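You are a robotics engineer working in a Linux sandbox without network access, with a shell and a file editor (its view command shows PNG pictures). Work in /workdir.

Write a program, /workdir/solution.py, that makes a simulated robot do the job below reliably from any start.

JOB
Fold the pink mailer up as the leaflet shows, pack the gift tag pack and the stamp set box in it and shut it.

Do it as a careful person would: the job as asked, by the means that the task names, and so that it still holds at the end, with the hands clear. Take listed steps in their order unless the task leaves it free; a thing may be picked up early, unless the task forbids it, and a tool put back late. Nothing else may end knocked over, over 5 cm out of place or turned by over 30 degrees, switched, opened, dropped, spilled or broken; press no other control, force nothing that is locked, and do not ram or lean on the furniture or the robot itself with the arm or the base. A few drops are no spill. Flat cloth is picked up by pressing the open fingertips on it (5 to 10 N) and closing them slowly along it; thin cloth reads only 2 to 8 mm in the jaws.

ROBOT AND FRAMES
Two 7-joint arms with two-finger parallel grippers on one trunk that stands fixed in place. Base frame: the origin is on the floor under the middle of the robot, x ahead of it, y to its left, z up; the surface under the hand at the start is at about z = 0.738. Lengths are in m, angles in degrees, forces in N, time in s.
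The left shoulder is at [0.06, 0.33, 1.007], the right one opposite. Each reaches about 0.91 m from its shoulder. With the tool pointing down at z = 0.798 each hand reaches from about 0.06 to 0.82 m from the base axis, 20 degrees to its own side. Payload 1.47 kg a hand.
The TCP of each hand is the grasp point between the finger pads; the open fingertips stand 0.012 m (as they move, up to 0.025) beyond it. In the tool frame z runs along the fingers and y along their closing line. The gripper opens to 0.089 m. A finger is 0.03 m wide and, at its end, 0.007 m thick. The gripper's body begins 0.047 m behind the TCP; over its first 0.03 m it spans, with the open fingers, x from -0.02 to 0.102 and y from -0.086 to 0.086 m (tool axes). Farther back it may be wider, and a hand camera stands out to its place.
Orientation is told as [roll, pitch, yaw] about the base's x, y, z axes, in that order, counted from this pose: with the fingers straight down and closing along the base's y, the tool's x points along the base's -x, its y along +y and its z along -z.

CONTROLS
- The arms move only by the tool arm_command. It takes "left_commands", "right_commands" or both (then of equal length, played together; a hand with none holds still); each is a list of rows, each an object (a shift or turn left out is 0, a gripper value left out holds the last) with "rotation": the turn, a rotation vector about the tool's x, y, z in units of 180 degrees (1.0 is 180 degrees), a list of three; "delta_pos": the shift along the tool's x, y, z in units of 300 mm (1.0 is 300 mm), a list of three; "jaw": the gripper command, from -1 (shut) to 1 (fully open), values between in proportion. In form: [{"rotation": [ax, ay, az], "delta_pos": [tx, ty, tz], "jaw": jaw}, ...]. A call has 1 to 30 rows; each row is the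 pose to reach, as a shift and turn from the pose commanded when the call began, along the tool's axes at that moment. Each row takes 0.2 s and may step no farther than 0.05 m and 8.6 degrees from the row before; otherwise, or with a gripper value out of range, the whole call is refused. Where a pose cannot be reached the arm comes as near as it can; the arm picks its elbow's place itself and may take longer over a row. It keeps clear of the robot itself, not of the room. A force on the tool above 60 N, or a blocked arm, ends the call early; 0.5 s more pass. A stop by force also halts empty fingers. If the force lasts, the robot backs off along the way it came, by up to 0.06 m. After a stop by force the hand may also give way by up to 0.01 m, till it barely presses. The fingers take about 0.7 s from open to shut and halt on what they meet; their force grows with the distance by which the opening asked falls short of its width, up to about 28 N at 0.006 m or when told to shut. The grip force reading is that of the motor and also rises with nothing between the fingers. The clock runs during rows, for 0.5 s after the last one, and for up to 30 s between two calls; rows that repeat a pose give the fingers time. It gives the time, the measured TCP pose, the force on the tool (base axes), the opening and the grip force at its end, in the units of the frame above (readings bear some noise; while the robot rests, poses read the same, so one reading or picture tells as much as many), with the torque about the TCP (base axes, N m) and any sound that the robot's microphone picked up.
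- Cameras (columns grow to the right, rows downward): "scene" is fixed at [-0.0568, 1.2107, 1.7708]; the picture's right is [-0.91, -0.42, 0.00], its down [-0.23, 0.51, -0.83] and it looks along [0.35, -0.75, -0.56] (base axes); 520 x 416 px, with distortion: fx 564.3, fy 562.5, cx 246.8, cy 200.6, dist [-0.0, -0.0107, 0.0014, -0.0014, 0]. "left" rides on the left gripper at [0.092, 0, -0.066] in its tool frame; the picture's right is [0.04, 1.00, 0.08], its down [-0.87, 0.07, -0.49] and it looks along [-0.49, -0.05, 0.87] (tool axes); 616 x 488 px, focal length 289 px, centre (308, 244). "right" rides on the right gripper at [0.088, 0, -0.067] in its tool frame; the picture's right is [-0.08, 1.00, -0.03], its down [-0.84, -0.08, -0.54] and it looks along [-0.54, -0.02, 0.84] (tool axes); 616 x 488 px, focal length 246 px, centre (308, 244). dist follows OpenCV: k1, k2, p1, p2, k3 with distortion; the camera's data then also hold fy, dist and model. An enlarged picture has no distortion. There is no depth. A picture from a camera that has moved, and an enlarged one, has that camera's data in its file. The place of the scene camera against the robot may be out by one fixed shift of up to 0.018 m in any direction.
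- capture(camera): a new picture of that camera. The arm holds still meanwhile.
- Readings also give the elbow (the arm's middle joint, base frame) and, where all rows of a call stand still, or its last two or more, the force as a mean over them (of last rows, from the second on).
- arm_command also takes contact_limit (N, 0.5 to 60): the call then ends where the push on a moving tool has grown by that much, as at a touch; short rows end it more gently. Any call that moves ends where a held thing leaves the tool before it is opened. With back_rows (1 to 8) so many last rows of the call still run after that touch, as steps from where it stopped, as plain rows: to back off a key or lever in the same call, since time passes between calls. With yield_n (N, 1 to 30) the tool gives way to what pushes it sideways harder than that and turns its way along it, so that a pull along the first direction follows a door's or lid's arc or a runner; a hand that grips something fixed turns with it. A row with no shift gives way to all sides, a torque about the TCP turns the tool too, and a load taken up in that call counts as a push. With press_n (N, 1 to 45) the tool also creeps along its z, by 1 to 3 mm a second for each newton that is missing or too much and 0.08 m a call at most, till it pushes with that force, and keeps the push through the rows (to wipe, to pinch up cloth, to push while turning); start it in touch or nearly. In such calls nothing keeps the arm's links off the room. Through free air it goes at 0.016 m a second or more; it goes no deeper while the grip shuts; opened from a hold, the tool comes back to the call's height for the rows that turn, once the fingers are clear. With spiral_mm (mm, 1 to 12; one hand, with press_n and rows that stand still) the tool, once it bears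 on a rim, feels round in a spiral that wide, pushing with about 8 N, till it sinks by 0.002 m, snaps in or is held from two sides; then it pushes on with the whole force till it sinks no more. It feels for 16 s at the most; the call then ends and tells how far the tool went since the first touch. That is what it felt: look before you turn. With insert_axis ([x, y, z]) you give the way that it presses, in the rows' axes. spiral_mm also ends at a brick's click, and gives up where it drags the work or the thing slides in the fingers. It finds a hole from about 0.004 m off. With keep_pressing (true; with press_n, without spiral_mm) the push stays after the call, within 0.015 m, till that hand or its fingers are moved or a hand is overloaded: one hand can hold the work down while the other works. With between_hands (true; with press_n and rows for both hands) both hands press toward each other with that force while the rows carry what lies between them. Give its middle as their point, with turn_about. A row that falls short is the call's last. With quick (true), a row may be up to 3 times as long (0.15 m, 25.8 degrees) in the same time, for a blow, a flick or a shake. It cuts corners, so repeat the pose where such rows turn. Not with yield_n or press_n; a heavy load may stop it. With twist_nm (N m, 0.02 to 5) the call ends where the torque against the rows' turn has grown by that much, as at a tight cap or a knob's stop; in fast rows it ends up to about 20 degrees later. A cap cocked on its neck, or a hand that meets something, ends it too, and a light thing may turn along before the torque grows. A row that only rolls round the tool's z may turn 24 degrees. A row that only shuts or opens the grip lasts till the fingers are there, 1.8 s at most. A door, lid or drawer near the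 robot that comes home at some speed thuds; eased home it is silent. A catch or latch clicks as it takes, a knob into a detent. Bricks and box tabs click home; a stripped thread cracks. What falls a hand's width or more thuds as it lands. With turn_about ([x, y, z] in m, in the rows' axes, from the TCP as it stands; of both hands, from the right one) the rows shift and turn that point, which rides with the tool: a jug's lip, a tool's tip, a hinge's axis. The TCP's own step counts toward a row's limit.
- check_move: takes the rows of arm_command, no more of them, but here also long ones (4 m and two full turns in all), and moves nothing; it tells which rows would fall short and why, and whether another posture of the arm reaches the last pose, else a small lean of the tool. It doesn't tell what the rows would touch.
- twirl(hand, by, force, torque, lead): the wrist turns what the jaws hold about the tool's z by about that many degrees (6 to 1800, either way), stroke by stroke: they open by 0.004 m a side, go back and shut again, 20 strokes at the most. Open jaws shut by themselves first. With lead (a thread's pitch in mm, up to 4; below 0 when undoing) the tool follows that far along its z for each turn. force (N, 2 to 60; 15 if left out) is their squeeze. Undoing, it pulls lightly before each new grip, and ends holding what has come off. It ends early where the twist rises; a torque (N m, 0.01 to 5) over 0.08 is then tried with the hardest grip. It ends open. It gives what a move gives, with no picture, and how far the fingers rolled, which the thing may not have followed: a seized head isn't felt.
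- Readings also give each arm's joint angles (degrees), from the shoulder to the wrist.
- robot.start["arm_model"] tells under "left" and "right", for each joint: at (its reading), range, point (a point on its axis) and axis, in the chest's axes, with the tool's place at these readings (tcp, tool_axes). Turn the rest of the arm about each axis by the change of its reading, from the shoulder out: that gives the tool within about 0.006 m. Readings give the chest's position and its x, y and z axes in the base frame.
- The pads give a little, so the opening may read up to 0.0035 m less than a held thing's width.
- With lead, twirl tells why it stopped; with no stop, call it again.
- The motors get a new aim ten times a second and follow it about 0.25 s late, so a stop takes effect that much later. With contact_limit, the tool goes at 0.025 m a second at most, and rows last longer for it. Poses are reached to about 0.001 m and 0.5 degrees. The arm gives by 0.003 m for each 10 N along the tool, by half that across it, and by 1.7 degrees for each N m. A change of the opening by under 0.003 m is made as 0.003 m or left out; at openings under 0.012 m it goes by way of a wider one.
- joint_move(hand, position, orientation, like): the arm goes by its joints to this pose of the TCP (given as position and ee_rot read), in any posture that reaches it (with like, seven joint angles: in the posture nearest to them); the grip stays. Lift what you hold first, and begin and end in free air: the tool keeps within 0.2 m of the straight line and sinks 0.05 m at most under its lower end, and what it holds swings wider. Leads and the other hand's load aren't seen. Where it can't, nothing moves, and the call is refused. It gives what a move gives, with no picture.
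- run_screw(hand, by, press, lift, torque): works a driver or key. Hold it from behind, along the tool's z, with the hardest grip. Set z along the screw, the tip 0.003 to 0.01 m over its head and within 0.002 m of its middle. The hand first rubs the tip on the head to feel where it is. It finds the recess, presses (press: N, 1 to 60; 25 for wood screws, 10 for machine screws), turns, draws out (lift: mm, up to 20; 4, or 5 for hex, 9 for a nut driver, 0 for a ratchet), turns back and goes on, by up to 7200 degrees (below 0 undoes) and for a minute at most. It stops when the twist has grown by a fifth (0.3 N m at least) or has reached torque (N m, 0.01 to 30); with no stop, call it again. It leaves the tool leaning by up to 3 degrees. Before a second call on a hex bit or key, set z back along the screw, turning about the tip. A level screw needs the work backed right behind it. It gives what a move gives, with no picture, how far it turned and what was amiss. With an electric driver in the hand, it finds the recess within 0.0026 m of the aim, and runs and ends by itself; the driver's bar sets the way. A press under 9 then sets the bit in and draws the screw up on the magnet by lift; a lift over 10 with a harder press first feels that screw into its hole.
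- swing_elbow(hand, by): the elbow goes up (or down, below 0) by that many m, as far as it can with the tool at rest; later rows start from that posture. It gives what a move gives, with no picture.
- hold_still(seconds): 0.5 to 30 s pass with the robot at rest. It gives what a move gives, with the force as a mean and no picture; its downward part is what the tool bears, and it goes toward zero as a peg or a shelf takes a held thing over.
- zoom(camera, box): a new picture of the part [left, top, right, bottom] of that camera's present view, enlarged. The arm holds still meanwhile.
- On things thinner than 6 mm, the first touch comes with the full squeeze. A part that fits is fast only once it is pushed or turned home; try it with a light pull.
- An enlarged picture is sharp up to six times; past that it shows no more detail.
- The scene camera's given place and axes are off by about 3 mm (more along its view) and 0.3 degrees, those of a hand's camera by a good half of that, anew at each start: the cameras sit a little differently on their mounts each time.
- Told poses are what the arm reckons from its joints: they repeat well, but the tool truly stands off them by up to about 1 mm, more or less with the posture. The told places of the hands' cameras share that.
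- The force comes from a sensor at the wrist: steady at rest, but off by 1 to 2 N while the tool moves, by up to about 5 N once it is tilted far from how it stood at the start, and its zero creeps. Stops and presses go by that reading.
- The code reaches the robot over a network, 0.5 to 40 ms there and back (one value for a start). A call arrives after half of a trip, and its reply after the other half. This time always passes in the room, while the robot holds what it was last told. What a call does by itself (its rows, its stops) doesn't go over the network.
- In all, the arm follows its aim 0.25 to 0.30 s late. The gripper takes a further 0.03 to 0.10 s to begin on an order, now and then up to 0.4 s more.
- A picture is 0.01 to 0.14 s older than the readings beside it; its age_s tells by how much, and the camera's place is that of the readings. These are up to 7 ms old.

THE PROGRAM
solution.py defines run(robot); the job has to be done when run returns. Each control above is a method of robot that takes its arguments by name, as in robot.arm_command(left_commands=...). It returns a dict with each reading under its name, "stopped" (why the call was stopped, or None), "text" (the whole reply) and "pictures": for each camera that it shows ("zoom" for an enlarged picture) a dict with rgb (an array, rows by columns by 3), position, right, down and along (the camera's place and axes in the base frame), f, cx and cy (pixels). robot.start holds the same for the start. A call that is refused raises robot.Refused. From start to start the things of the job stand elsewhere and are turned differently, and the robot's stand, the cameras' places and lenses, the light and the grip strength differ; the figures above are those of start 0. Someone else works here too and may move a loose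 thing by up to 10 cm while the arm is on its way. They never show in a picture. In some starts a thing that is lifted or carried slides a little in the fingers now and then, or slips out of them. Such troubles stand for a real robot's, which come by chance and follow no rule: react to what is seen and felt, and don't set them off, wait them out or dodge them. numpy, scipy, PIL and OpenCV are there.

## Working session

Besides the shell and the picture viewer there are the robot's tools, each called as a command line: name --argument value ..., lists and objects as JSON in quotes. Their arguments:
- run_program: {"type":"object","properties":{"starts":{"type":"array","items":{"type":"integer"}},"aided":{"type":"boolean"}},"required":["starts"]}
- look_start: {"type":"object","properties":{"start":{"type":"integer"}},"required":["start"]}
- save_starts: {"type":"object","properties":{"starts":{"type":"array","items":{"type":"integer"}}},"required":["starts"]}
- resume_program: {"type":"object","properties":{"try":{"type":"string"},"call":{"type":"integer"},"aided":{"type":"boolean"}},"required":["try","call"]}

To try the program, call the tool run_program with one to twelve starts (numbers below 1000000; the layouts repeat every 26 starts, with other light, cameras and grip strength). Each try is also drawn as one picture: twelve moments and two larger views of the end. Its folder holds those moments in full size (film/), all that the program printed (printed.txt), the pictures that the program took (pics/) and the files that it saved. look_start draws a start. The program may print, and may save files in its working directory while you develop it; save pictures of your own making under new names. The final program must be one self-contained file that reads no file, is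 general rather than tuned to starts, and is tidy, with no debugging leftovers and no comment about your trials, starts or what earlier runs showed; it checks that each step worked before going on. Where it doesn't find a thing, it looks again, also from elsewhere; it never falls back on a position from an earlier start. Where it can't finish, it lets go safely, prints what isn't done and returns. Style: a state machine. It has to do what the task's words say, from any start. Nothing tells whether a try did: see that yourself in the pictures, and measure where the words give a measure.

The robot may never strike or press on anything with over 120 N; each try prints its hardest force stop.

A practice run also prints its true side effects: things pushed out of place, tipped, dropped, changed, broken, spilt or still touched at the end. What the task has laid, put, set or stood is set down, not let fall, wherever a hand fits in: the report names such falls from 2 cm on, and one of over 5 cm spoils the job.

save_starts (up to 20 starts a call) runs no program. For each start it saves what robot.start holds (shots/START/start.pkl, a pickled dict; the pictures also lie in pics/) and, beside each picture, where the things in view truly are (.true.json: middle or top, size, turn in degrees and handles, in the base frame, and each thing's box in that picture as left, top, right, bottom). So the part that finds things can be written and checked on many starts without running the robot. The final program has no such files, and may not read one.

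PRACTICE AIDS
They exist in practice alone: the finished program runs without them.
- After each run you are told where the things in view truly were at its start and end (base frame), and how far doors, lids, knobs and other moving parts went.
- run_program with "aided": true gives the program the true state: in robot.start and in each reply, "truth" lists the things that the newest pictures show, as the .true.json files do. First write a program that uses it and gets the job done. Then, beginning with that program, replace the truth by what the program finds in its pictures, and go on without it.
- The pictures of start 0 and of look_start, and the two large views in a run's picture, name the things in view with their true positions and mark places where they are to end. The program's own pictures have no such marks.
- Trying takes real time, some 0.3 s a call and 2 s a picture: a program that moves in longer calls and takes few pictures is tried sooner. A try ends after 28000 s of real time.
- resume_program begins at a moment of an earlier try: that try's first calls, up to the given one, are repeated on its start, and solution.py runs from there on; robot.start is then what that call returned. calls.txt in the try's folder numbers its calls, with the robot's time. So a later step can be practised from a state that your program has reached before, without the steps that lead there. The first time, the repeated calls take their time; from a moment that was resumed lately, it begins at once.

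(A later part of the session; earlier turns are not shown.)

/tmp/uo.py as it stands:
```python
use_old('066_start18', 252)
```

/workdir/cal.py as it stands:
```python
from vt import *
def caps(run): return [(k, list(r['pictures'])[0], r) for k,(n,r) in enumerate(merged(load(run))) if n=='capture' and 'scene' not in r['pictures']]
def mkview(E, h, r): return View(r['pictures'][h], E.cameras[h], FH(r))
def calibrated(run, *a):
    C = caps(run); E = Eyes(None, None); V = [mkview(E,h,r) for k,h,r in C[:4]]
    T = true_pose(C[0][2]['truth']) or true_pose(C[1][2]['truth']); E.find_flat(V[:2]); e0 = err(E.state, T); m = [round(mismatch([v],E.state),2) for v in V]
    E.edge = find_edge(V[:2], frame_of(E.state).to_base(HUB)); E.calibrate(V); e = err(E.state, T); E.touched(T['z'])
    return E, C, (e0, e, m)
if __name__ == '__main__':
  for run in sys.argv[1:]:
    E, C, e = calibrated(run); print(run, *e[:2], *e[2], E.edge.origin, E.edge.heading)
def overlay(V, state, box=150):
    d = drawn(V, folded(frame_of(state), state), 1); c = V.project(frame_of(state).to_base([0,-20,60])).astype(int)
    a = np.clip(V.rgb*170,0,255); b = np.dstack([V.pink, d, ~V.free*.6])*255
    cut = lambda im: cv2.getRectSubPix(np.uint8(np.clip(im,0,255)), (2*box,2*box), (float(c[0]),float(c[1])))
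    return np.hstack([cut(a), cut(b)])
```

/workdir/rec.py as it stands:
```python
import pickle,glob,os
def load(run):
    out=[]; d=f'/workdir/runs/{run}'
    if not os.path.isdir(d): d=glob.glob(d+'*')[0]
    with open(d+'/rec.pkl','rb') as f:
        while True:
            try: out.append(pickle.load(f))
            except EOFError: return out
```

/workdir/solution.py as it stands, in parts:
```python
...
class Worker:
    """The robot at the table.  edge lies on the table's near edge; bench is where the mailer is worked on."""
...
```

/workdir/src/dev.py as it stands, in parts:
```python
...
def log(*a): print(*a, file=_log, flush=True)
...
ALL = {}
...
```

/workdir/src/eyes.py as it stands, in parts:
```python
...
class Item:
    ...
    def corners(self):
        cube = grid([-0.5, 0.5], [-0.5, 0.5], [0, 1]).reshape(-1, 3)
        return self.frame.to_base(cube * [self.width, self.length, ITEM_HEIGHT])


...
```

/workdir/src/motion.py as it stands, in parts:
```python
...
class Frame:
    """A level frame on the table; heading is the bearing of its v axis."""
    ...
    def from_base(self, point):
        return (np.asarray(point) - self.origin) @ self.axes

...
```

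```bash
cd /workdir && sed -n 800,1130p solution.py
```

```text
            self.items[name] = self.items[name] or find_item(self.from_above(vantage), name, self.frame.origin[2])
            if self.items[name]:
                return self.items[name]
        raise Trouble(f'the {name} is not to be seen')

    # moving the flat blank

    def in_reach(self, hand, pose):
        return 260 < self.distance(hand, pose.point - pose.axes[:, 2] * HAND_LENGTH) < REACH + 20

    def at_rim(self, hand, rim, frames):
        """Poses that keep the shut fingertips at a stretch of the flat blank's rim as it passes through frames.

        The hand leans toward its shoulder where the arm's length asks for it, but never back: it would ride up.
        """
        places = [Frame(frame.to_base(rim[0]), frame.heading + bearing(rim[1]) - 90) for frame in frames]
        halves, poses = round((150 + SIDE[hand] * places[len(places) // 2].heading) / 180), []
        for place in places:
            distance = self.distance(hand, place.origin)
            lean = np.interp(distance, [REACH, REACH + 90], [0, 18])
            out, back, _ = place.from_base([*self.shoulder[hand], 0]) * lean / distance
            poses.append(place.pose(hand, 0, 0, 0, 180 * halves, out=out * SIDE[hand], near=max(-back, 3),
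                                    spot=(15.5 * (-1) ** halves, 0, 0)))
        return poses

    def slide(self, frames, rims, pins):
        """Pushes the flat blank through these frames by its rim, {hand: stretch}, pinned by {hand: pose}."""
        paths = {hand: self.at_rim(hand, rim, frames) for hand, rim in rims.items()}
        beside = {hand: paths[hand][0].but(self.frame.axes @ rims[hand][1] * 8 + Z * 7) for hand in rims}
        self.hands.travel({hand: [pose.but(Z * 100)] * 3 for hand, pose in {**beside, **pins}.items()})
        self.confirm(*HANDS)
        for hand, pose in pins.items():
            self.hands.press(hand, pose, 7)
        self.hands.move({hand: [pose] for hand, pose in beside.items()})
        self.hands.move({hand: [pose] * 8 for hand, pose in beside.items()}, press_n=4)
        for hand, pose in beside.items():
            self.hands.touched(hand, self.frame.from_base(pose.point - pose.tcp + self.hands.pose[hand].tcp)[2])
        self.hands.move({hand: path + path[-1:] for hand, path in paths.items()}, stride=8, press_n=4)
        self.hands.lift(*HANDS)
        self.eyes.expect(frames[-1])
        self.watch()

    def swivel(self, turn):
        """Turns the flat blank about a pinned point, as far as one stroke goes, and so draws it to TURN_DEPTH."""
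        hub = self.frame.to_base(HUB)
        shift = (self.edge.to_base([0, TURN_DEPTH, 0]) - hub) * [1, 1, 0]
        most = 50 if abs(shift @ self.edge.axes[:, 1]) > 25 else 110
        angles = np.arange(min(abs(turn) + 3, most), 8, -8) * np.sign(turn)
        for angle, share in itertools.product(angles, (1, 0.4, 0)):
            arm = shift / 2 + np.cross(Z, shift) / 2 / math.tan(math.radians(angle / 2))
            pole = hub + arm * share * CORE / max(np.linalg.norm(arm), CORE)
            frames = [Frame(pole + rotation(Z * part) @ (self.frame.origin - pole), self.frame.heading + part)
                      for part in np.linspace(0, angle, 12)]
            for (spot, normal), hand in itertools.product(RIMS, HANDS):
                track = np.array([frame.to_base(spot + 5 * normal) for frame in frames])
                lever = np.cross(self.frame.axes @ normal, track[0] - pole)[2] * np.sign(turn)
                if (lever > 120 and ((track - pole) @ self.edge.axes[:, 0] * SIDE[hand]).min() > 10
                        and self.edge.from_base(track)[:, 1].min() > 15
                        and all(self.in_reach(hand, pose) for pose in self.at_rim(hand, (spot, normal), frames))):
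                    pin = Frame(pole, self.edge.heading).pose(OTHER[hand], 0, 0, BOARD, 270, out=25, spot=(15, 0, 0))
                    return self.slide(frames, {hand: (spot, normal)}, {OTHER[hand]: pin})
        self.barred_way = np.sign(turn)
        raise Trouble('the hands cannot reach round the blank this way')

    def line_up(self):
        """One stroke toward having the front wall hang over the table's edge."""
        turn = wrap(self.edge.heading + 180 - self.frame.heading)
        if abs(turn) > 15:
            return self.swivel(turn - 360 * self.barred_way if turn * self.barred_way > 45 else turn)
        start = self.frame.to_base(HUB)
        end = self.edge.to_base([self.edge.from_base(start)[0], 129, 0])
        way = np.sign((start - end) @ self.frame.axes[:, 1])
        frames = [about_hub(start + (end - start) * share, self.frame.heading + turn * share)
                  for share in np.linspace(0, 1, 5)]
        return self.slide(frames, {hand: (np.array([-SIDE[hand] * 175, way * 50, 0]), way * Y) for hand in HANDS}, {})

    # the front and back walls

    def pusher_and_holder(self):
        return sorted(HANDS, key=lambda hand: abs(self.distance(hand, self.edge.to_base([0, 100, 0])) - 510))

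    def crease(self, hand, arc, wall):
        """Holds a wall so far over that it springs back to upright, and farther each time that it has not."""
        def reached():
            tcp, axes = self.hands.measured(hand)
            return 180 - math.degrees(math.asin(min((self.frame.from_base(tcp + axes @ [15, 0, 24])[2] - 2.8) / 50, 1)))
        goal = self.overfold[wall]
        for depth in (2, 4, 5, 6, 7, 8, 9, 10):
            self.go(hand, arc(min(reached() + 5, goal)).but(-Z * depth))
            if reached() > goal or np.linalg.norm(self.hands.force(hand)) > 32:
                break
        if reached() < 135:
            raise Trouble('the wall did not fold over')
        self.overfold[wall] += 3
        self.hands.wait(7)
        self.go(hand, arc(reached()), arc(130), stride=8)

    def sidelong(self, hand):
        """The lean that keeps the wrist of a hand at the table's edge between the bases of the arms."""
        return SIDE[hand] * np.clip(self.edge.to_base([0, -180, 0])[1] * 0.15, -24, 24)

    def fold_front_wall(self):
        pusher, holder = self.pusher_and_holder()
        sidelong = self.sidelong(pusher) - 4

        def tip(v, z, near=33, out=sidelong, u=25):
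            return self.frame.turned(180).pose(pusher, u, v, z, 180, out, near, spot=(15, 0, 0))

        def arc(angle):
            radius = np.interp(angle, [30, 60], [52, 50])
            return tip(-54 - radius * cos(angle), 1.5 + radius * sin(angle),
                       np.interp(angle, [30, 80, 125], [33, 45, 26]), np.interp(angle, [85, 125], [sidelong, 0]))

        def hold(z):
            return self.frame.turned(180).pose(holder, 22, 42, z, 180, near=-14, jaw=65, spot=(14, 0, 0))
        self.hands.travel({pusher: [tip(-128, 170, 20), tip(-128, 70)],
                           holder: [self.hands.pose[holder], *[hold(40)] * 3]})
        self.confirm(*HANDS)
        self.hands.press(holder, hold(3), 24)
        self.go(pusher, tip(-125, 10))
        if not self.go(pusher, tip(-124, -14), stride=5, contact_limit=12):
            self.edge = None
            raise Trouble("the table's edge is not where it was seen")
        with self.folding({'front wall': 88, 'left front ear': -20, 'right front ear': -20}):
            self.go(pusher, *map(arc, range(-16, 135, 15)), stride=20)
            self.crease(pusher, arc, 'front wall')
            self.go(pusher, arc(115), arc(95), arc(76), tip(-105, 90), tip(-110, 120, 12, 0, 115))
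            self.hands.lift(holder)
            self.go(holder, hold(110))

    def wall_grip(self, hand, angle, jaw, height=28, out=20, frame=None):
        return (frame or self.frame).pose(hand, 33, 54 + height * cos(angle), 1.5 + height * sin(angle), 270,
                                          out=out, near=angle - 90, jaw=jaw)

    def grip_front_wall(self, hand, **how):
        def at(jaw, height=28):
            return self.wall_grip(hand, self.angle('front wall'), jaw, height, **how)
        self.hands.travel({hand: [at(40, 90)] * 3})
        self.confirm(*HANDS)
        self.holder = hand
        self.go(hand, at(40), at(0), at(0))
        if not 0.8 < self.hands.opening(hand) < 6:
            raise Trouble('the front wall is not between the fingers')

    def leave_front_wall(self, angle=87, out=20):
        hand, self.holder = self.holder, None
        if hand:
            self.go(hand, *[self.wall_grip(hand, angle, jaw, height, out)
                            for jaw, height in ((0, 28), (40, 28), (40, 28), (40, 90))])
            self.watch()

    def turn_round(self):
        """Drags the blank round by its front wall till the lid hangs over the table's edge."""
        hand, idle = self.nearer_first(self.edge.to_base([0, 290, 0]))
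        heading = wrap(self.frame.heading - 90 * SIDE[hand]) + 90 * SIDE[hand]
        self.hands.travel({idle: [self.aside(idle)]})
        self.grip_front_wall(hand, out=0, frame=Frame(self.frame.origin, heading))
        overhang = np.interp(-self.edge.from_base([0, 0, 0])[1], [330, 450], [32, 70])
        frames = [about_hub(self.edge.to_base([0, TURN_DEPTH, 0]), part)
                  for part in np.linspace(heading, self.edge.heading, 24)]
        frames.append(about_hub(self.edge.to_base([0, 227 - overhang, 0]), self.edge.heading))
        self.go(hand, *[self.wall_grip(hand, 100, 0, out=0, frame=frame) for frame in frames], swing=8.5, holding=True)
        self.eyes.expect(frames[-1])
        self.leave_front_wall(92, out=0)

    def fold_back_wall(self):
        """Pushes from under the tuck flap, and draws in only once the lid is steep, or the lid's crease would give."""
        pusher, holder = self.pusher_and_holder()
        sidelong = self.sidelong(pusher) + 4

        def tip(v, z, u=-50, near=50, out=0):
            return self.frame.pose(pusher, u, v, z, 180, out, near, spot=(15, 0, 0))

        def arc(angle):
            radius = np.interp(angle, [0, 30, 60, 82, 92, 105, 115, 125], [204, 207, 206, 185, 150, 100, 70, 50])
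            return tip(-54 - radius * cos(angle), 1.5 + radius * sin(angle), np.interp(angle, [90, 115], [-30, -50]),
                       np.interp(angle, [30, 65, 100, 130], [33, 50, 50, 26]),
                       np.interp(angle, [70, 115], [sidelong, 0]))

        def hold(z, u=164):
            return self.frame.pose(holder, u, 8, z, 270, out=35, jaw=55, spot=(15, 0, 0))
        self.hands.travel({pusher: [tip(-270, 130, 30, 20, sidelong / 2), tip(-286, 60, -30, 33, sidelong)],
                           holder: [hold(130), *[hold(90)] * 3]})
        self.confirm(*HANDS)
        self.hands.press(holder, hold(3), 22)
        with self.folding({'back wall': 88, 'left back ear': -20, 'right back ear': -20}):
            self.go(pusher, tip(-283, -15, -30, 33, sidelong), arc(-4.5), *map(arc, range(8, 83, 8)))
            self.go(pusher, *map(arc, (82, 92, 105, 115, 125, 130)), stride=20)
            self.crease(pusher, arc, 'back wall')
            self.go(pusher, tip(-38, 46), tip(-58, 48), tip(-100, 48), tip(-170, 90, 30, 15))
            self.hands.lift(holder)
            self.go(holder, hold(100, 185))
            self.hands.travel({pusher: [tip(-160, 140, 180, 10), self.frame.pose(pusher, 220, -90, 170, 200, near=10)]})

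    # the ears and the side walls

    def hold(self, hand, aside=0):
        """Takes the mailer by its front wall and sets it on the bench, so far toward this hand's side."""
        if self.holder != hand:
            self.leave_front_wall()
            self.grip_front_wall(hand)
        self.eyes.expect(Frame(self.bench.to_base([SIDE[hand] * aside, 0, 0]), self.bench.heading), {'front wall': 88})
        self.hands.move({hand: [self.wall_grip(hand, 88, 0)], OTHER[hand]: [self.lookout(OTHER[hand])] * 3},
                        holding=True)
        self.hands.raise_elbow(OTHER[hand])
        self.confirm(OTHER[hand])

    def fold_ears(self, pusher):
        """Sweeps both ears of one side in.  Returns whether they gave way without shifting the mailer."""
        def tip(u, v, z=24):
            return self.frame.pose(pusher, u, v, z, 180, out=np.interp(u, [110, 160], [55, 42]))
        self.hold(OTHER[pusher])
        self.hands.travel({pusher: [tip(160, 0, 60)]})
        ears, before = {f'{pusher} back ear': 85, f'{pusher} front ear': 85}, self.frame
        with self.folding(ears):
            for way in (-1, 1):
                self.go(pusher, *[tip(u, way * v, z) for u, v, z in EAR_STROKE])
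                if np.linalg.norm(self.hands.force(pusher)) > 12:
                    raise Trouble('the hand was held up at an ear')
                self.hands.wait(2)
                self.go(pusher, tip(60, way * 13), tip(110, way * 13))
            self.go(pusher, tip(160, 0, 60))
        return min(map(self.angle, ears)) > 55 and abs(before.from_base(self.frame.origin)[0]) < 4

    def raise_back_wall(self, pusher):
        """Pushes the lid upright by its wing, so that the back ear fits under the side wall's top."""
        def tip(u, v):
            return self.frame.pose(pusher, u, v, 125, 180, out=55)
        self.hands.travel({pusher: [tip(165, 0), tip(165, -115)]})
        self.go(pusher, tip(112, -115), *[tip(112, -58)] * 3, tip(112, -80), tip(170, -80))
        self.eyes.expect(angles={'back wall': 88})

    def roll_side_wall(self, pusher):
        """Rolls a side wall over the ears.  Returns whether its tabs clicked home and it bears a finger."""
        holder = OTHER[pusher]

        def tip(u, z, out=45, jaw=0):
            return self.frame.pose(pusher, u, 4, z, 180, out=out, near=-5, jaw=jaw, spot=(0, 0, 1))

        def arc(angle, radius=106, **how):
            return tip(88.3 + radius * cos(angle), 1.5 + radius * sin(angle), **how)

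        def pinch(u, z):
            return tip(u, z, -8, 96.5 - u)
        self.hold(holder, 50 if self.angle(f'{holder} outer wall') > 80 else 25)
        self.raise_back_wall(pusher)
        self.hands.heard = ''
        panels = self.eyes.loose = [f'{pusher} {part}' for part in ('outer wall', 'wall top', 'inner wall')]
        if pusher in self.rolled:
            self.go(pusher, tip(165, 110), tip(115, 78, 36, 54), tip(60, 74, 30, 54), tip(52, 66, 24, 52))
        else:
            tipped = self.wall_grip(holder, 88, 0).swung(self.frame.to_base([SIDE[holder] * 89, 0, 0]),
                                                         self.frame.axes[:, 1] * SIDE[holder] * 9)
            self.hands.move({holder: [tipped], pusher: [tip(234, 70, 36), tip(234, 9, 36)]}, holding=True)
            self.go(pusher, tip(196, 9), holding=True)
            self.hands.move({holder: [self.wall_grip(holder, 89, 0)], pusher: [arc(12), arc(20)]}, holding=True)
            self.go(pusher, arc(32), arc(45), arc(60, 100), arc(75, 98, out=42, jaw=25), arc(88, 96, out=40, jaw=50),
                    tip(74, 94, 36, 54), tip(60, 82, 30, 54), tip(52, 66, 24, 54))
            self.rolled.add(pusher)
        for _ in range(5):
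            self.go(pusher, tip(50, 53, 16, 50), tip(48, 40, 7, 46), tip(48, 27, -3, 45),
                    pinch(55.5, 19), pinch(61, 15), stride=8)
            if self.hands.force(pusher)[2] > 10:
                continue
            # The tabs jam on the floor unless the fingertip rises as it pushes them toward their slots.
            self.go(pusher, pinch(69, 19), *[pinch(80, 21)] * 2, stride=2.5)
            self.go(pusher, tip(82, 21, -8, 12), *[tip(86, z, -8, 4) for z in (21, 21, 21, 21, 21, 16, 12, 12)])
            self.go(pusher, *[pinch(66, 15)] * 3)
            if 'click' in self.hands.heard:
                break
        self.go(pusher, tip(70, 16, 0, 30), tip(70, 80, 0, 30), tip(81, 80, 0, 0))
        self.hands.press(pusher, tip(81, 66, 0, 0), 18)
        latched = 'click' in self.hands.heard and self.frame.from_base(self.hands.pose[pusher].point)[2] > 56
        self.hands.lift(pusher)
        self.go(pusher, tip(81, 90, 0, 0), tip(130, 120, 10, 0))
        self.eyes.expect(angles=zip(panels, (90, 90, 90) if latched else (50, 52, 62)))
        self.eyes.expect(angles={f'{pusher} front ear': 90, f'{pusher} back ear': 90})
        self.eyes.loose = [] if latched else panels[:1]
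        return latched

    # the items

    def inside(self, item):
        return (np.abs(self.frame.from_base(item.frame.origin)[:2]) < [80, 52]).all()

    def hand_for(self, item):
        return 'right' if self.bench.from_base(item.frame.origin)[0] > 0 else 'left'

    def take(self, name):
        """Grips an item across its width.  Returns the hand and the item."""
        def at(z, jaw):
            return item.frame.pose(hand, 0, 0, z, 180, out, near, jaw=item.width + jaw)
        item = self.locate(name)
        hand = self.hand_for(item)
        ground, out, near, play = 0, 0, -5, 26
        if self.inside(item):
            ground, out, near, play = BOARD, -0.2 * SIDE[hand] * self.frame.from_base(item.frame.origin)[0], -9, 10
            self.hands.travel({OTHER[hand]: [self.aside(OTHER[hand])]})
        for _ in range(3):
            self.hands.travel({hand: [at(200, play)]})
            self.hands.travel({hand: [at(70, play)] * 4})
            if self.inside(item):
                break       # it has just been seen from above, and from here the front wall hides it
            aim, item = item, find_item(self.eyes.views([hand]), name, self.frame.origin[2] + ground)
            self.items[name] = item
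            if not item:
                raise Trouble(f'the {name} is no longer where it was')
            item.frame = aim.frame.moved(item.frame.origin, wrap(item.frame.heading - aim.frame.heading, 180))
            if np.abs(item.corners() - aim.corners()).max() < 25:
                break
        self.go(hand, at(30, play))
        if not self.go(hand, at(GRIP_HEIGHT + 3, play), stride=5, contact_limit=8):
            raise Trouble(f'a finger met something beside the {name}')
        self.go(hand, *[at(GRIP_HEIGHT, -4)] * 3)
        if not -3 < self.hands.opening(hand) - item.width < 6:
            raise Trouble(f'the {name} is not between the fingers')
        self.hands.load[hand] = self.hands.pose[hand]
        return hand, item

    def set_down(self, hand, pose):
        """Lowers the item in this hand till it rests, which it should at this pose, and lets go of it."""
        self.go(hand, pose.but(-Z * 4), stride=4, contact_limit=4.5, holding=True)
        here = self.hands.pose[hand].but(Z, jaw=pose.jaw + 9)
        if here.point[2] > pose.point[2] + ITEM_HEIGHT + 3:
            raise Trouble('the item met something on its way down')
        del self.hands.load[hand]
        self.go(hand, here, here, here, here.but(Z * 100))

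    def way_out(self, name):
        """The shift that takes this item out of the room that the blank sweeps as it is turned and pushed."""
        u, v, _ = self.edge.from_base(self.locate(name).corners()).T
```

```bash
cd /workdir && sed -n 1130,1410p solution.py
```

```text
        u, v, _ = self.edge.from_base(self.locate(name).corners()).T
        lack = np.sqrt(np.maximum((SWEEP + 8) ** 2 - (v - np.clip(v, 100, 200)) ** 2, 0)) - u * np.sign(u.sum())
        return self.edge.axes[:, 0] * np.sign(u.sum()) * max(lack.max(), 0)

    def clear(self, name):
        hand, item = self.take(name)
        held = self.hands.pose[hand]
        shift = self.way_out(name) + self.edge.axes[:, 0] * SIDE[hand] * 6
        self.go(hand, held.but(Z * 6), held.but(Z * 6 + shift), holding=True)
        self.set_down(hand, held.but(shift))
        self.items[name] = find_item(self.eyes.views([hand]), name, self.frame.origin[2])
        self.watch()

    def look_inside(self, name):
        """Notes the item as packed where it lies in one half of the mailer, clear of the wings and the tuck flap."""
        hand, idle = self.nearer_first(self.bench.origin)
        above, here = self.frame.pose(hand, -35, 8, 190, 270), self.hands.pose[hand]
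        self.hands.travel({idle: [self.past_the_wing(self.hands.pose[idle], self.aside(idle)), self.aside(idle)]})
        self.hands.travel({hand: [here.but(Z * (above.point - here.point)), *[above] * 3]})
        item = self.items[name] = find_item(self.eyes.views([hand]), name, self.frame.origin[2] + BOARD)
        if item:
            u, v, _ = self.frame.from_base(item.corners()).T
            if np.abs(u).max() < 74 and np.abs(v + 5).max() < 56.5 and (self.packed or u.min() * u.max() > 0):
                self.packed[name] = u.mean()
        self.watch()

    def past_the_wing(self, pose, other):
        """The pose at which the way between one over the mailer and another one has passed the lid's wing."""
        across = self.frame.axes[:, 0]
        return pose.but(across * np.clip((other.point - pose.point) @ across, -180, 180))

    def pack(self, name):
        self.leave_front_wall()
        hand, item = self.take(name)
        held = self.hands.pose[hand]
        way = -1 if any(u * SIDE[hand] > 0 for u in self.packed.values()) else 1
        self.eyes.measure(self.eyes.views([OTHER[hand]]))
        self.eyes.filled = True

        def put(height, slid=0):
            return self.frame.pose(hand, way * (58 - item.width / 2), item.length / 2 - 48 - slid, GRIP_HEIGHT + height,
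                                   180, out=-6 * way, near=-9, jaw=held.jaw)
        self.hands.move({hand: [held.but(Z * 80), self.past_the_wing(put(82, -9), held), put(82, -9), put(77), put(77)],
                         OTHER[hand]: [self.aside(OTHER[hand])]}, holding=True)
        carried = find_item([self.eyes.views([hand])[0].carried(put(77), held)], name, item.frame.origin[2])
        slid = item.frame.from_base(carried.frame.origin)[1] if carried else 0
        slid -= np.clip(slid, -3, 3)
        self.confirm(hand)
        self.go(hand, put(72, slid), holding=True)
        self.set_down(hand, put(BOARD, slid))
        self.look_inside(name)

    # the lid

    def fold_tuck(self, pusher):
        def on_tuck(angle, u=44, jaw=0):
            upright = self.frame.pose(pusher, u, -58, 178 + u * .36, 90, out=70, jaw=jaw)
            return upright.swung(self.frame.to_base([0, -58, 166.5]), self.frame.axes[:, 0] * -angle)
        self.hold(OTHER[pusher], ASIDE)
        self.hands.travel({pusher: [on_tuck(0, 130, 70)] * 2})
        with self.folding({'tuck flap': 62}):
            self.go(pusher, on_tuck(0, jaw=70), *[on_tuck(0)] * 3)
            self.go(pusher, *map(on_tuck, np.linspace(0, 122, 12)))
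            self.go(pusher, *map(on_tuck, np.linspace(122, 66, 5)), *[on_tuck(66, jaw=40)] * 2, on_tuck(66, 130, 40))

    def fold_wing(self, pusher):
        def tip(u, v, jaw=0, z=118):
            return self.frame.pose(pusher, u, v - 56, z, 90, out=72, jaw=jaw, spot=(0, 0, -1))
        self.hold(OTHER[pusher], ASIDE)
        self.hands.travel({pusher: [tip(160, 0, z=175), tip(145, -40, z=160)]})
        with self.folding({f'{pusher} lid wing': 92}):
            self.go(pusher, tip(112, -40), tip(112, -5), tip(107, 14, 25), tip(95, 28, 50), tip(77, 34, 60))
            self.go(pusher, tip(55, 27, 50), tip(45, 18, 30), *[tip(45, 11, 13)] * 2)
            self.hands.wait(3)
            self.go(pusher, tip(50, 25, 45), tip(75, 30, 50), tip(120, 30, 50))

    def shut(self):
        """Closes the lid with the tuck flap caged between the fingers, against the other hand as a stop."""
        pusher, holder = self.nearer_first(self.bench.origin)
        ajar = max(self.angle('lid'), 0)
        if ajar < 10:
            self.hold(self.holder or pusher)
        self.leave_front_wall()

        def behind(u, v, z):
            place = Frame(self.frame.to_base([SIDE[holder] * u, v, 0]), self.frame.heading - SIDE[holder] * 24)
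            return place.pose(holder, 0, 0, z, 180, out=55, spot=(15.5, 0, 0))

        def cage(lid, tuck, near=0, lift=0, jaw=None):
            lid += ajar * (1 - lid / 69)
            v = 104.6 * sin(lid) + 30 * sin(lid + tuck) - 1.5 * cos(lid + tuck)
            z = 104.6 * cos(lid) + 30 * cos(lid + tuck) + 1.5 * sin(lid + tuck)
            jaw = jaw or (v * cos(lid) - z * sin(lid) + 1.5) / cos(lid + near)
            return self.frame.pose(pusher, 0, v - 54, z + 62.3 + lift, 270, near=near, jaw=jaw, spot=(0, 0, 1))

        def top(v, z, jaw=75, near=-5):
            return self.frame.pose(pusher, 0, v, z, 270, near=near, jaw=jaw, spot=(0, 0, -1))
        self.hands.travel({holder: [behind(190, -20, 170), behind(170, -90, 120), *[behind(120, -90, 60)] * 2]})
        self.confirm(pusher)
        self.go(holder, behind(0, -80, 35), behind(0, -57, 35))
        self.hands.travel({pusher: [self.lookout(pusher).but(jaw=65), *[cage(0, 60, lift=45, jaw=65)] * 2]})
        with self.folding({'lid': 91, 'tuck flap': 90}):
            self.go(pusher, cage(-2, 60, jaw=65), cage(3, 85, jaw=65), cage(10, 105, jaw=55), cage(12, 107), stride=15)
            self.go(pusher, cage(20, 112), cage(32, 118), cage(45, 123, -5), stride=15)
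            self.go(pusher, cage(58, 125, -10), stride=15)
            self.go(pusher, cage(69, 122, -12), stride=10)
            self.go(pusher, top(-4, 76), stride=3)
            self.go(pusher, top(-3, 65), stride=10)
            self.go(pusher, top(-2, 90), top(35, 90, 0, 0))
            self.hands.press(pusher, top(35, 64, 0, 0), 10)
            self.hands.lift(pusher)
            self.go(pusher, top(35, 130, 0, 0))
            self.go(holder, behind(0, -80, 35), behind(120, -90, 110))

    # letting go

    def let_go(self):
        """Puts back what is carried, opens the fingers and draws both hands back and up."""
        for hand, taken in list(self.hands.load.items()):
            if self.hands.opening(hand) > taken.jaw + 1:
                raised = self.hands.pose[hand].but(Z * (taken.point[2] + 80 - self.hands.pose[hand].point[2]))
                self.go(hand, raised, self.past_the_wing(raised, taken), taken.but(Z * 80), taken.but(Z * 25))
                self.set_down(hand, taken)
        hands = sorted(HANDS, key=lambda hand: hand == self.holder)
        self.hands.load, self.holder = {}, None
        for hand in hands:
            self.hands.draw_back(hand, self.frame.origin[2] + 200)


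# ---------------------------------------------------------------- the state machine

class State(enum.Enum):
    """The job's steps in their order, and the state that follows a trouble."""
    SURVEY = 'finding the mailer'
    LINE_UP = "laying it at the table's edge"
    FRONT_WALL = 'folding the front wall'
    BACK_WALL = 'folding the back wall'
    EARS = 'folding the ears in'
    SIDE_WALLS = 'rolling the side walls'
    PACK = 'packing the items'
    FLAPS = 'folding the tuck flap and the wings'
    SHUT = 'shutting the lid'
    DONE = 'done'
    RECOVER = 'letting go and looking again'


MOST_VISITS = 16                # of one step
MOST_RECOVERIES = 5             # in one step


class Job(Worker):
    """Each state checks what was last seen, works on what is amiss, if anything, and names the next state."""

    def __init__(self, robot):
        super().__init__(robot)
        self.step, self.ears_in, self.latched = State.SURVEY, set(), set()

    def on_survey(self):
        self.survey()
        return State.LINE_UP

    def lined_up(self):
        return abs(wrap(self.edge.heading + 180 - self.frame.heading)) < 5 and 22 < self.overhang(114.4) < 38

    def cleared(self):
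        """Moves one item that is in the blank's way.  Returns whether none was."""
        for name in ITEMS:
            if self.way_out(name).any():
                self.clear(name)
                return False
        return True

    def on_line_up(self):
        if self.cleared():
            if self.lined_up() and self.hands.have_touched == set(HANDS):
                return State.FRONT_WALL
            self.line_up()
        return State.LINE_UP

    def on_front_wall(self):
        if not self.edge:
            return State.SURVEY
        if self.angle('front wall') > 72:
            return State.BACK_WALL
        if not self.lined_up():
            return State.LINE_UP
        self.fold_front_wall()
        return State.FRONT_WALL

    def on_back_wall(self):
        if self.angle('back wall') > (85 if self.overfold['back wall'] < 158 else 78):
            return State.EARS
        if abs(wrap(self.edge.heading - self.frame.heading)) < 6 and 22 < self.overhang(-273) < 85:
            self.fold_back_wall()
        else:
            self.turn_round()
        return State.BACK_WALL

    def on_ears(self):
        for hand in self.nearer_first(self.bench.origin)[::-1]:
            if hand not in self.ears_in:
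                if self.fold_ears(hand):
                    self.ears_in.add(hand)
                return State.EARS
        return State.SIDE_WALLS

    def on_side_walls(self):
        for hand in self.nearer_first(self.bench.origin):
            if hand not in self.latched:
                if self.roll_side_wall(hand):
                    self.latched.add(hand)
                self.watch()
                return State.SIDE_WALLS
        return State.PACK

    def on_pack(self):
        for name in ITEMS:
            if self.eyes.filled and name not in self.packed and not self.items[name]:
                self.leave_front_wall()
                self.look_inside(name)
            if name in self.packed:
                continue
            item = self.locate(name)
            if not self.inside(item) and np.linalg.norm(self.way_out(name)) > 50:
                self.hold(OTHER[self.hand_for(item)], ASIDE)
                self.clear(name)
            elif np.linalg.norm(self.frame.to_base(CONTENTS) - self.bench.to_base(CONTENTS), axis=1).max() > 25:
                self.hold(self.holder or self.nearer_first(self.bench.origin)[0])
            else:
                self.pack(name)
            return State.PACK
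        return State.FLAPS

    def on_flaps(self):
        hands = self.nearer_first(self.bench.origin)
        if self.angle('tuck flap') < 40:
            self.fold_tuck(hands[0])
            return State.FLAPS
        for hand in hands:
            if self.angle(f'{hand} lid wing') < 75:
                self.fold_wing(hand)
                return State.FLAPS
        return State.SHUT

    def on_shut(self):
        if self.angle('lid') > 85:
            return State.DONE
        self.shut()
        return State.SHUT

    def on_recover(self):
        self.let_go()
        if self.step is not State.SURVEY:
            self.items = dict.fromkeys(ITEMS)
            self.watch()
        return self.step


def run(robot):
    job, state, visits = Job(robot), State.SURVEY, collections.Counter()
    while state is not State.DONE:
        if state is not State.RECOVER:
            job.step = state
        visits[state, job.step] += 1
        if visits[state, job.step] > (MOST_RECOVERIES if state is State.RECOVER else MOST_VISITS):
            break
        try:
            state = getattr(job, f'on_{state.name.lower()}')()
        except (Trouble, robot.Refused) as trouble:
            print(f'While {state.value}: {trouble}')
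            state = State.RECOVER
    if state is State.DONE:
        print('The mailer is folded, packed and shut.')
        return
    with contextlib.suppress(Trouble, robot.Refused):
        job.let_go()
    steps = list(State)
    print('Not done:', ', '.join(step.value for step in steps[steps.index(job.step):steps.index(State.DONE)]))
```

```bash
cd /workdir && cat x.sh b.sh mk.sh r.sh; ls src runs | head -150; cat src/xq.py | head -60
```

```text
#!/bin/bash
# x.sh PATCH [try call] : dev build with a patch file on top
cd /workdir; ./mk.sh "src/head.py src/dev.py src/motion.py src/model.py src/vision.py src/eyes.py src/job.py src/machine.py $1" $2 $3
#!/bin/bash
# b.sh [try call] : dev build of the whole program
cd /workdir; ./mk.sh "src/head.py src/dev.py src/motion.py src/model.py src/vision.py src/eyes.py src/job.py src/machine.py" $@
#!/bin/bash
# mk.sh "files" [try call]
cd /workdir; cat $1 src/shim.py > solution.py
if [ -n "$2" ]; then echo "RESUME = ('$2', $3)" >> solution.py; else echo "RESUME = (None, 0)" >> solution.py; fi
python3 -c "import ast;ast.parse(open('solution.py').read())"
#!/bin/bash
# r.sh TRY CALL [patch] : dev build that replays TRY's own methods up to CALL and goes on with the present ones
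cd /workdir; echo "use_old('$1', $2)" > /tmp/uo.py
./mk.sh "src/head.py src/dev.py src/motion.py src/model.py src/vision.py src/eyes.py src/job.py src/machine.py src/xold.py /tmp/uo.py $3" $1 $2
runs:
002_start2
003_start7
004_start2
005_start7
006_start7
007_start7
008_start7
009_start7
010_start7
011_start7
012_start7
013_start7
014_start7
015_start7
016_start7
017_start7
018_start7
019_start7
020_start7
021_start7
022_start7
023_start7
024_start7
025_start7
026_start7
027_start7
028_start7
029_start7
030_start1
030_start10
030_start6
031_start1
031_start10
031_start6
032_start10
033_start10
034_start1
034_start10
034_start6
035_start1
036_start10
037_start1
037_start10
037_start6
038_start10
040_start6
041_start6
042_start6
043_start0
043_start1
043_start2
043_start3
044_start3
045_start3
046_start0
047_start4
047_start5
047_start8
048_start4
049_start4
050_start4
051_start11
051_start12
051_start5
051_start9
052_start9
053_start12
054_start26
054_start27
054_start28
054_start29
054_start31
054_start35
055_start31
056_start31
057_start30
058_start35
059_start35
060_start33
060_start36
061_start28
062_start28
063_start13
063_start14
063_start15
063_start16
063_start17
063_start18
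064_start18
065_start18
066_start16
066_start18
067_start16
068_start16
069_start18
070_start7
071_start32
071_start34
071_start37
071_start38
071_start42
071_start44
072_start32
073_start19
073_start20
073_start21
073_start58
074_start21
075_start21
076_start21
077_start21
078_start22
078_start23
078_start24
078_start25
078_start47
079_start78
079_start79
079_start80
079_start81
079_start82
079_start83
079_start87
079_start88
080_start78
080_start82

src:
dev.py
eyes.py
fake.py
head.py
job.py
job1.py
job2.py
job_038.py
machine.py
model.py
motion.py
r1.py
r2.py
r3.py
r4.py
r5.py
shim.py
vision.py
x.py
xa.py
xold.py
# one injected trouble in the middle of each stroke
_st = st; _todo = ['slid', 'folded', 'turned', 'ear folded', 'lowered', 'g', 'caged']
_todo += ['tuck', 'wing']
def st(job, tag, full=False):
    _st(job, tag, full)
    for t in _todo:
        if tag == t or tag.startswith(t + ' '):
            _todo.remove(t); raise Trouble('injected at ' + t)
```

```bash
cd /workdir && ls runs/080_start82; grep -n -i -E "pack|look_inside|take" runs/080_start82/log.txt | head -30; sed -n 165,215p runs/080_start82/calls.txt | cut -c1-140
```

```text
calls.txt
film
film.png
log.txt
pics
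printed.txt
rec.pkl
solution.py
80:EXC RuntimeError('stop') ['run:1495', 'run:1445', 'on_pack:1407', 'pack:1228', 'li:1461']
165 253.6 s arm_command
166 254.8 s arm_command
167 256.2 s arm_command
168 258.2 s arm_command
169 258.2 s capture
170 259.7 s arm_command
171 259.7 s capture
172 262.0 s arm_command
173 263.6 s arm_command
174 263.6 s capture
175 263.6 s capture
176 265.5 s arm_command
177 267.1 s arm_command
178 267.1 s capture
179 268.1 s arm_command
180 269.5 s arm_command
181 270.9 s arm_command
182 270.9 s capture
183 276.6 s arm_command
184 276.6 s capture
185 276.7 s capture
186 277.6 s arm_command
187 282.0 s arm_command
188 284.4 s arm_command
189 286.7 s arm_command
190 288.9 s arm_command
191 288.9 s capture
192 290.5 s arm_command
193 290.5 s capture
194 290.6 s capture
195 292.3 s arm_command
196 293.8 s arm_command
197 293.9 s capture
198 294.9 s arm_command
199 296.2 s arm_command
200 297.8 s arm_command
201 297.8 s capture
202 303.1 s arm_command
203 303.1 s capture
204 303.2 s capture
205 304.1 s arm_command
206 308.4 s arm_command
207 310.5 s arm_command
208 311.5 s arm_command
209 313.6 s arm_command
210 313.7 s capture
211 315.3 s arm_command
212 315.3 s capture
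213 315.3 s capture
```

```bash
cd /workdir && cat src/shim.py src/xold.py; tail -25 runs/080_start82/log.txt | cut -c1-220; sed -n 1450,1475p runs/080_start82/solution.py
```

```text
# ---- development only: record replies, replay them up to a resumed call
import pickle as _pk, os as _os, time as _time
class _Shim:
    def __init__(self, robot, old, upto):
        self._r = robot; self.Refused = robot.Refused; self._old = []; self._n = 0
        self._f = open('rec.pkl', 'wb')
        if old:
            with open(f'/workdir/runs/{old}/rec.pkl', 'rb') as f:
                self._old = [_pk.load(f) for _ in range(upto + 1)]
        self.start = self._old.pop(0)[1] if old else robot.start
        self._put('start', self.start)
    def _put(self, name, r): _pk.dump((name, r), self._f); self._f.flush()
    def __getattr__(self, name):
        def call(**kw):
            self._n += 1; CALL[0] = self._n
            if self._old:
                n, r = self._old.pop(0)
                assert n == name, f'replay differs at call {self._n}: {n} vs {name}'
                if not self._old: log('=== RESUMED')
            else:
                try: r = getattr(self._r, name)(**kw)
                except self.Refused as e: r = str(e)
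            self._put(name, r)
            if isinstance(r, str): raise self.Refused(r)
            if 'left_elbow' in r: REPLIES.append({k: v for k, v in r.items() if 'elbow' in k or 'joint' in k})
            if 'truth' in r: TRUTH[0] = r; ALL.update({k: {**v, 'call': self._n} for k, v in truth(r).items()})
            return r
        return call
_run = run
def run(robot):
    t0 = _time.time()
    try: _run(_Shim(robot, *RESUME))
    except Exception as e:
        import traceback; log('EXC', repr(e), [f'{f.name}:{f.lineno}' for f in traceback.extract_tb(e.__traceback__)])
    finally: JOB and arms(JOB[0]); log('real time %.0f' % (_time.time() - t0))
def use_old(run, upto):
    """until call upto, the methods are those of that run"""
    src = open(f'/workdir/runs/{run}/solution.py').read(); import re as _re
    for cls in ('Hands', 'Eyes', 'Worker', 'Job'):
        m = _re.search(r'^class %s\b.*?(?=^\S)' % cls + '', src[src.index('class ' + cls):].replace('class ' + cls, 'class ' + cls, 1) , _re.S | _re.M)
        a = src.index('\nclass ' + cls); a = src.index('\n', a + 1); b = a + _re.search(r'\n\S', src[a:]).start()
        ns = {}; exec('class O:' + src[a:b], globals(), ns); C = globals()[cls]
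        for name, old in vars(ns['O']).items():
            if callable(old) and not name.startswith('__'):
                new = vars(C).get(name, old)
                setattr(C, name, (lambda o, n: lambda *a, **k: (o if CALL[0] < upto else n)(*a, **k))(old, new))
#162 250s j R:F(1 1 4)e(1 0 0) M(474 -200 746) -9 t0
#165 254s pressed 64 L:F(-4 -5 16)e(0 0 0) R:F(0 1 4)e(0 0 0) M(475 -200 746) -9 t0 liw=89 lwt=92
#170 260s held R:F(1 0 4)e(1 -0 0) M(480 -150 747) -9 t1
  #171 see ERR(1 2 -3) -1
#172 262s left M(482 -150 746) -10 t0
  #178 gift  [-303.   75.   -0.] err[ 0.  1. -2.] -0 t0
#181 271s gripped 13 L:w53.6 M(482 -150 746) -10 t0
#183 277s above L:w53.6 M(482 -150 746) -10 t0
  #184 gift  [-32.  -9.  77.] err[-0. -9. -4.] -1 t7
slid -3.1
#187 282s down 3 L:w53.6 M(482 -150 746) -10 t0
  #191 gift  [-31.   0.   3.] err[-0.  2. -2.] 0 t0
  inside True (array([-57.9, -47.2,   3. ]), array([-4.8, 48. , 20. ])) true [-30.2  -1.3  10. ] [0.054, 0.095, 0.017] frame err [ 0.6 -0.1 -3.7]
  #197 stamp [337.  46.  -0.] err[-0.  1. -2.] 0 t0
#200 298s gripped 13 R:w46.8 M(482 -150 746) -10 t0
#202 303s above R:w46.8 M(482 -150 746) -10 t0
  #203 stamp [ 35. -13.  77.] err[ 0. -7. -4.] -0 t7
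slid -0.9
#206 308s down 4 R:w46.8 M(482 -150 746) -10 t0
  #210 stamp [33. -5.  3.] err[-0.  1. -2.] -0 t0
  inside True (array([  9.6, -45.7,   3. ]), array([57., 36., 20.])) true [33.6 -6.3 10. ] [0.047, 0.082, 0.018] frame err [ 0.2 -0.2 -3.7]
EXC RuntimeError('stop') ['run:1495', 'run:1445', 'on_pack:1407', 'pack:1228', 'li:1461']
ARM l u432 z345 j3 33 j4 140 j5 78 j7 109
ARM r u384 z474 j3 154 j4 174 j5 81 j7 135
real time 554
        print('The mailer is folded, packed and shut.'); log('DONE')
        return
    with contextlib.suppress(Trouble, robot.Refused):
        job.let_go()
    steps = list(State)
    print('Not done:', ', '.join(step.value for step in steps[steps.index(job.step):steps.index(State.DONE)]))
_li = Worker.look_inside
def li(self, name):
    f = self.frame; _li(self, name); it = self.items[name]; t = ALL[name]; m = ALL['pink mailer']
    T = Frame(np.array(m['centre']) * 1000, m['yaw'] - 90)
    log('  inside', name in self.packed, it and (f.from_base(it.corners()).min(0), f.from_base(it.corners()).max(0)), 'true', T.from_base(np.array(t['centre']) * 1000), t['size'], 'frame err', T.from_base(f.origin))
    if len(self.packed) == 2: raise RuntimeError('stop')
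Worker.look_inside = li

# ---- development only: record replies, replay them up to a resumed call
import pickle as _pk, os as _os, time as _time
class _Shim:
    def __init__(self, robot, old, upto):
        self._r = robot; self.Refused = robot.Refused; self._old = []; self._n = 0
        self._f = open('rec.pkl', 'wb')
        if old:
            with open(f'/workdir/runs/{old}/rec.pkl', 'rb') as f:
                self._old = [_pk.load(f) for _ in range(upto + 1)]
        self.start = self._old.pop(0)[1] if old else robot.start
        self._put('start', self.start)
    def _put(self, name, r): _pk.dump((name, r), self._f); self._f.flush()
```

```bash
cd /workdir && cat > /tmp/xr.py <<'EOF'
_li = Worker.look_inside; _once = set()
def li(self, name):
    f = self.frame; _li(self, name); it = self.items[name]; t = ALL[name]; m = ALL['pink mailer']
    T = Frame(np.array(m['centre']) * 1000, m['yaw'] - 90)
    log('  inside', name in self.packed, it and (f.from_base(it.corners()).min(0), f.from_base(it.corners()).max(0)), 'true', T.from_base(np.array(t['centre']) * 1000))
    if name not in _once:
        _once.add(name); self.packed.pop(name, None); log('FORCED REJECT')
    if len(self.packed) == 2: raise RuntimeError('stop')
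Worker.look_inside = li
EOF
./x.sh /tmp/xr.py 080_start82 183
```

```text
(no output)
```

resume_program --try "080_start82" --call 183 --aided true

```text
start 82: the program ran to its end; ended at 384 s after 75 calls; force stops 0; side effects: none; picture: runs/081_start82/film.png
truly, at the start (base frame, m): pink mailer middle [0.527, -0.131, 0.746], turned -134.0 degrees; gift tag pack middle [0.607, 0.136, 0.753], turned -5.0 degrees; pink mailer inside top [0.53, -0.133, 0.748], turned -134.0 degrees; stamp set box middle [0.472, -0.491, 0.753], turned -173.0 degrees; pink mailer right lid wing middle [0.579, -0.319, 0.746], turned to 0.0 degrees (shut 90.0, open 0.0); pink mailer right back ear middle [0.511, -0.267, 0.746], turned to 0.0 degrees (shut 90.0, open 0.0); pink mailer right inner wall middle [0.398, -0.264, 0.746], turned to 0.0 degrees (shut 90.0, open 0.0); pink mailer right wall top middle [0.421, -0.241, 0.746], turned to 0.0 degrees (shut 90.0, open 0.0); pink mailer right outer wall middle [0.444, -0.216, 0.746], turned to -0.0 degrees (shut 90.0, open 0.0); pink mailer front wall middle [0.466, -0.072, 0.746], turned to 0.0 degrees (shut 90.0, open 0.0); water mister middle [0.36, -0.643, 0.857], turned -63.0 degrees; pink mailer left front ear middle [0.543, 0.005, 0.746], turned to -0.0 degrees (shut 90.0, open 0.0); pink mailer right front ear middle [0.392, -0.151, 0.746], turned to -0.0 degrees (shut 90.0, open 0.0); pink mailer lid middle [0.647, -0.247, 0.746], turned to -0.0 degrees (shut 90.0, open 0.0); pink mailer back wall middle [0.588, -0.19, 0.746], turned to -0.0 degrees (shut 90.0, open 0.0); pink mailer tuck flap middle [0.704, -0.302, 0.746], turned to -0.0 degrees (shut 90.0, open 0.0)
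truly, at the end (base frame, m): pink mailer middle [0.482, -0.15, 0.746], turned 80.0 degrees; gift tag pack middle [0.487, -0.115, 0.756], turned -100.0 degrees; pink mailer inside top [0.478, -0.149, 0.748], turned 80.0 degrees; stamp set box middle [0.468, -0.18, 0.756], turned -98.0 degrees; pink mailer right lid wing middle [0.445, -0.043, 0.86], turned to 1.3 degrees (shut 90.0, open 0.0); pink mailer left lid wing middle [0.411, -0.239, 0.86], turned to 1.3 degrees (shut 90.0, open 0.0); pink mailer tuck flap middle [0.429, -0.141, 0.939], turned to 1.1 degrees (shut 90.0, open 0.0); pink mailer right wall top middle [0.496, -0.066, 0.807], turned to 90.7 degrees (shut 90.0, open 0.0); pink mailer left wall top middle [0.467, -0.234, 0.807], turned to 92.8 degrees (shut 90.0, open 0.0); pink mailer lid middle [0.428, -0.141, 0.86], turned to 0.7 degrees (shut 90.0, open 0.0); pink mailer right outer wall middle [0.497, -0.063, 0.777], turned to 89.5 degrees (shut 90.0, open 0.0); pink mailer left outer wall middle [0.467, -0.237, 0.777], turned to 89.5 degrees (shut 90.0, open 0.0); pink mailer right inner wall middle [0.495, -0.07, 0.777], turned to 88.6 degrees (shut 90.0, open 0.0); pink mailer right front ear middle [0.526, -0.071, 0.775], turned to 89.5 degrees (shut 90.0, open 0.0); pink mailer left front ear middle [0.497, -0.239, 0.775], turned to 89.5 degrees (shut 90.0, open 0.0); pink mailer left inner wall middle [0.468, -0.23, 0.777], turned to 86.5 degrees (shut 90.0, open 0.0)
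truly, parts that move: pink mailer right lid wing turns from 90 (shut) to 0 (open) degrees: 0 at the start, 0 to 1.3 on the way, 1.3 at the end; pink mailer right back ear turns from 90 (shut) to 0 (open) degrees: 0 at the start, -29.8 to 147.4 on the way, 89.5 at the end; pink mailer right inner wall turns from 90 (shut) to 0 (open) degrees: 0 at the start, 0 to 108.2 on the way, 88.6 at the end; pink mailer right wall top turns from 90 (shut) to 0 (open) degrees: 0 at the start, -0.4 to 99.2 on the way, 90.7 at the end; pink mailer right outer wall turns from 90 (shut) to 0 (open) degrees: -0 at the start, -0 to 90.4 on the way, 89.5 at the end; pink mailer front wall turns from 90 (shut) to 0 (open) degrees: 0 at the start, 0 to 148.8 on the way, 89.3 at the end; pink mailer left front ear turns from 90 (shut) to 0 (open) degrees: -0 at the start, -35.7 to 153.5 on the way, 89.5 at the end; pink mailer right front ear turns from 90 (shut) to 0 (open) degrees: -0 at the start, -35.7 to 151.8 on the way, 89.5 at the end
While packing the items: the mailer does not look as it should
```

```bash
cd /workdir && sed -n '/RESUMED/,$p' runs/081_start82/log.txt | cut -c1-220; ls runs/081_start82/pics | tail -30; cat replay.py
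```

```text
=== RESUMED
#183 277s above L:w53.6 M(482 -150 746) -10 t0
slid -1.7 dl 3.0
#187 290s down 3 L:w53.6 M(482 -150 746) -10 t0
  #191 gift  [-31.   1.   3.] err[-0.  1. -2.] -0 t0
  inside True (array([-57.4, -46.5,   3. ]), array([-4.8, 48.7, 20. ])) true [-30.4  -0.3  10. ]
FORCED REJECT
#200 307s gripped 16 L:w54.3 M(482 -150 746) -10 t0
#202 309s above L:w54.3 M(482 -150 746) -10 t0
slid -1.2 dl -2.0
#206 314s down 0 L:w54.3 M(482 -150 746) -10 t0
  #210 gift  [-33.  -0.   3.] err[ 0.  1. -2.] 1 t0
  inside True (array([-59. , -47.8,   3. ]), array([-6.2, 47.2, 20. ])) true [-32.2  -1.6  10. ]
  #216 stamp [337.  46.  -0.] err[-0.  1. -2.] 0 t0
#219 332s gripped 11 R:w46.8 M(482 -150 746) -10 t0
#221 337s above R:w46.8 M(482 -150 746) -10 t0
slid -0.7 dl 1.7
#225 343s down 3 R:w46.8 M(482 -150 746) -10 t0
  #229 stamp [34. -7.  3.] err[-0.  1. -2.] -0 t0
  inside True (array([ 10.1, -47.7,   3. ]), array([57.4, 33.5, 20. ])) true [33.9 -8.2 10. ]
FORCED REJECT
#238 360s gripped 13 R:F(-0 -3 11)e(-2 -0 5) R:w47.2 M(482 -150 746) -10 t0
#239 360s TROUBLE pack>measure: the mailer does not look as it should R:F(-0 -3 11)e(-2 -0 5) R:w47.2 M(482 -150 746) -10 t0 bw=89 fw=89 lbe=90 liw=89 lwt=91 lid=1 rbe=90 rfe=90 riw=86 rlw=1 row=90 rwt=93
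#241 366s down 5 R:w47.2 M(482 -150 746) -10 t0
  #255 stamp [32. -8.  3.] err[ 0.  2. -2.] -0 t0
  inside True (array([  7.5, -48.9,   3. ]), array([56.1, 33.3, 20. ])) true [32.  -8.6 10. ]
EXC RuntimeError('stop') ['run:1505', 'run:1453', 'on_pack:1405', 'li:1471']
ARM l u432 z345 j3 33 j4 140 j5 78 j7 109
ARM r u384 z474 j3 154 j4 174 j5 81 j7 135
real time 119
247_left.json
247_left.png
248_right.json
248_right.png
251_right.json
251_right.png
255_left.json
255_left.png
258_right.json
258_right.png
259_right.json
259_right.png
265_right.json
265_right.png
267_left.json
267_left.png
268_right.json
268_right.png
276_left.json
276_left.png
289_left.json
289_left.png
290_right.json
290_right.png
293_right.json
293_right.png
295_left.json
295_left.png
296_right.json
296_right.png
"""replay.py RUN call... : replays the recorded replies through the run's own program; keeps (views, state before, panels, state after) of each measure"""
import sys, os, pickle, copy, numpy as np, cv2
sys.path.insert(0,'/workdir')
from rec import load
def measures(run):
    path=f'/tmp/meas_{run}.pkl'
    if os.path.exists(path): return pickle.load(open(path,'rb'))
    L=load(run); src=open(f'/workdir/runs/{run}/solution.py').read().replace("open('log.txt', 'w')","open('/tmp/log.txt', 'w')"); G={'__name__':'x'}; exec(src,G); out={}
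    class End(BaseException): pass
    class R:
        class Refused(Exception): pass
        start=L[0][1]; n=0
        def __getattr__(s,name):
            def call(**kw):
                R.n+=1
                if R.n>=len(L): raise End
                assert L[R.n][0]==name,(R.n,name)
                if isinstance(L[R.n][1],str): raise R.Refused(L[R.n][1])
                return L[R.n][1]
            return call
    m=G['Eyes'].measure
    def measure(self,views,*a):
        panels=a[0] if a else getattr(self,'loose',[])
        rec=dict(calls=list(range(R.n-len(views)+1,R.n+1)),before=dict(self.state),panels=list(panels),filled=self.filled,cams={h:copy.deepcopy(c.__dict__) for h,c in self.cameras.items()}); out[R.n]=rec
        r=m(self,views,*a); rec['after']=dict(self.state); return r
    G['Eyes'].measure=measure
    try: G['_run'](R())
    except (End,RuntimeError): pass
    pickle.dump(out,open(path,'wb')); return out
from cal import *
def setup(run,k,_c={}):
    if run not in _c: _c.clear(); _c[run]=measures(run),merged(load(run))
    M,L=_c[run]; rec=M[k]; E=Eyes(None,None); E.state=dict(rec['before']); E.filled=rec['filled']; E.loose=rec['panels']
    for h in HANDS: E.cameras[h].__dict__.update(rec['cams'][h])
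    return E,[mkview(E,list(L[c][1]['pictures'])[0],L[c][1]) for c in rec['calls']],rec,[t for c in rec['calls'] for t in L[c][1].get('truth',[])]
if __name__=='__main__':
    from sheet import sheet; ims=[]
    for k in map(int,sys.argv[2:]):
        E,V,rec,T=setup(sys.argv[1],k); S=dict(E.state)
        try: E.measure(V)
        except Trouble as e: print(e)
        print(k,{p:round(E.state[p]) for p in rec['panels']+['x','y','heading']},'%.2f -> %.2f'%(mismatch(V,S),mismatch(V,E.state)))
        for v in V: ims.append(np.hstack([overlay(v,S,int(os.environ.get('B',150))),overlay(v,E.state,int(os.environ.get('B',150)))[:,2*int(os.environ.get('B',150)):]]))
    sheet(ims,2 if len(ims)>1 else 1,scale=150/int(os.environ.get('B',150)))
```

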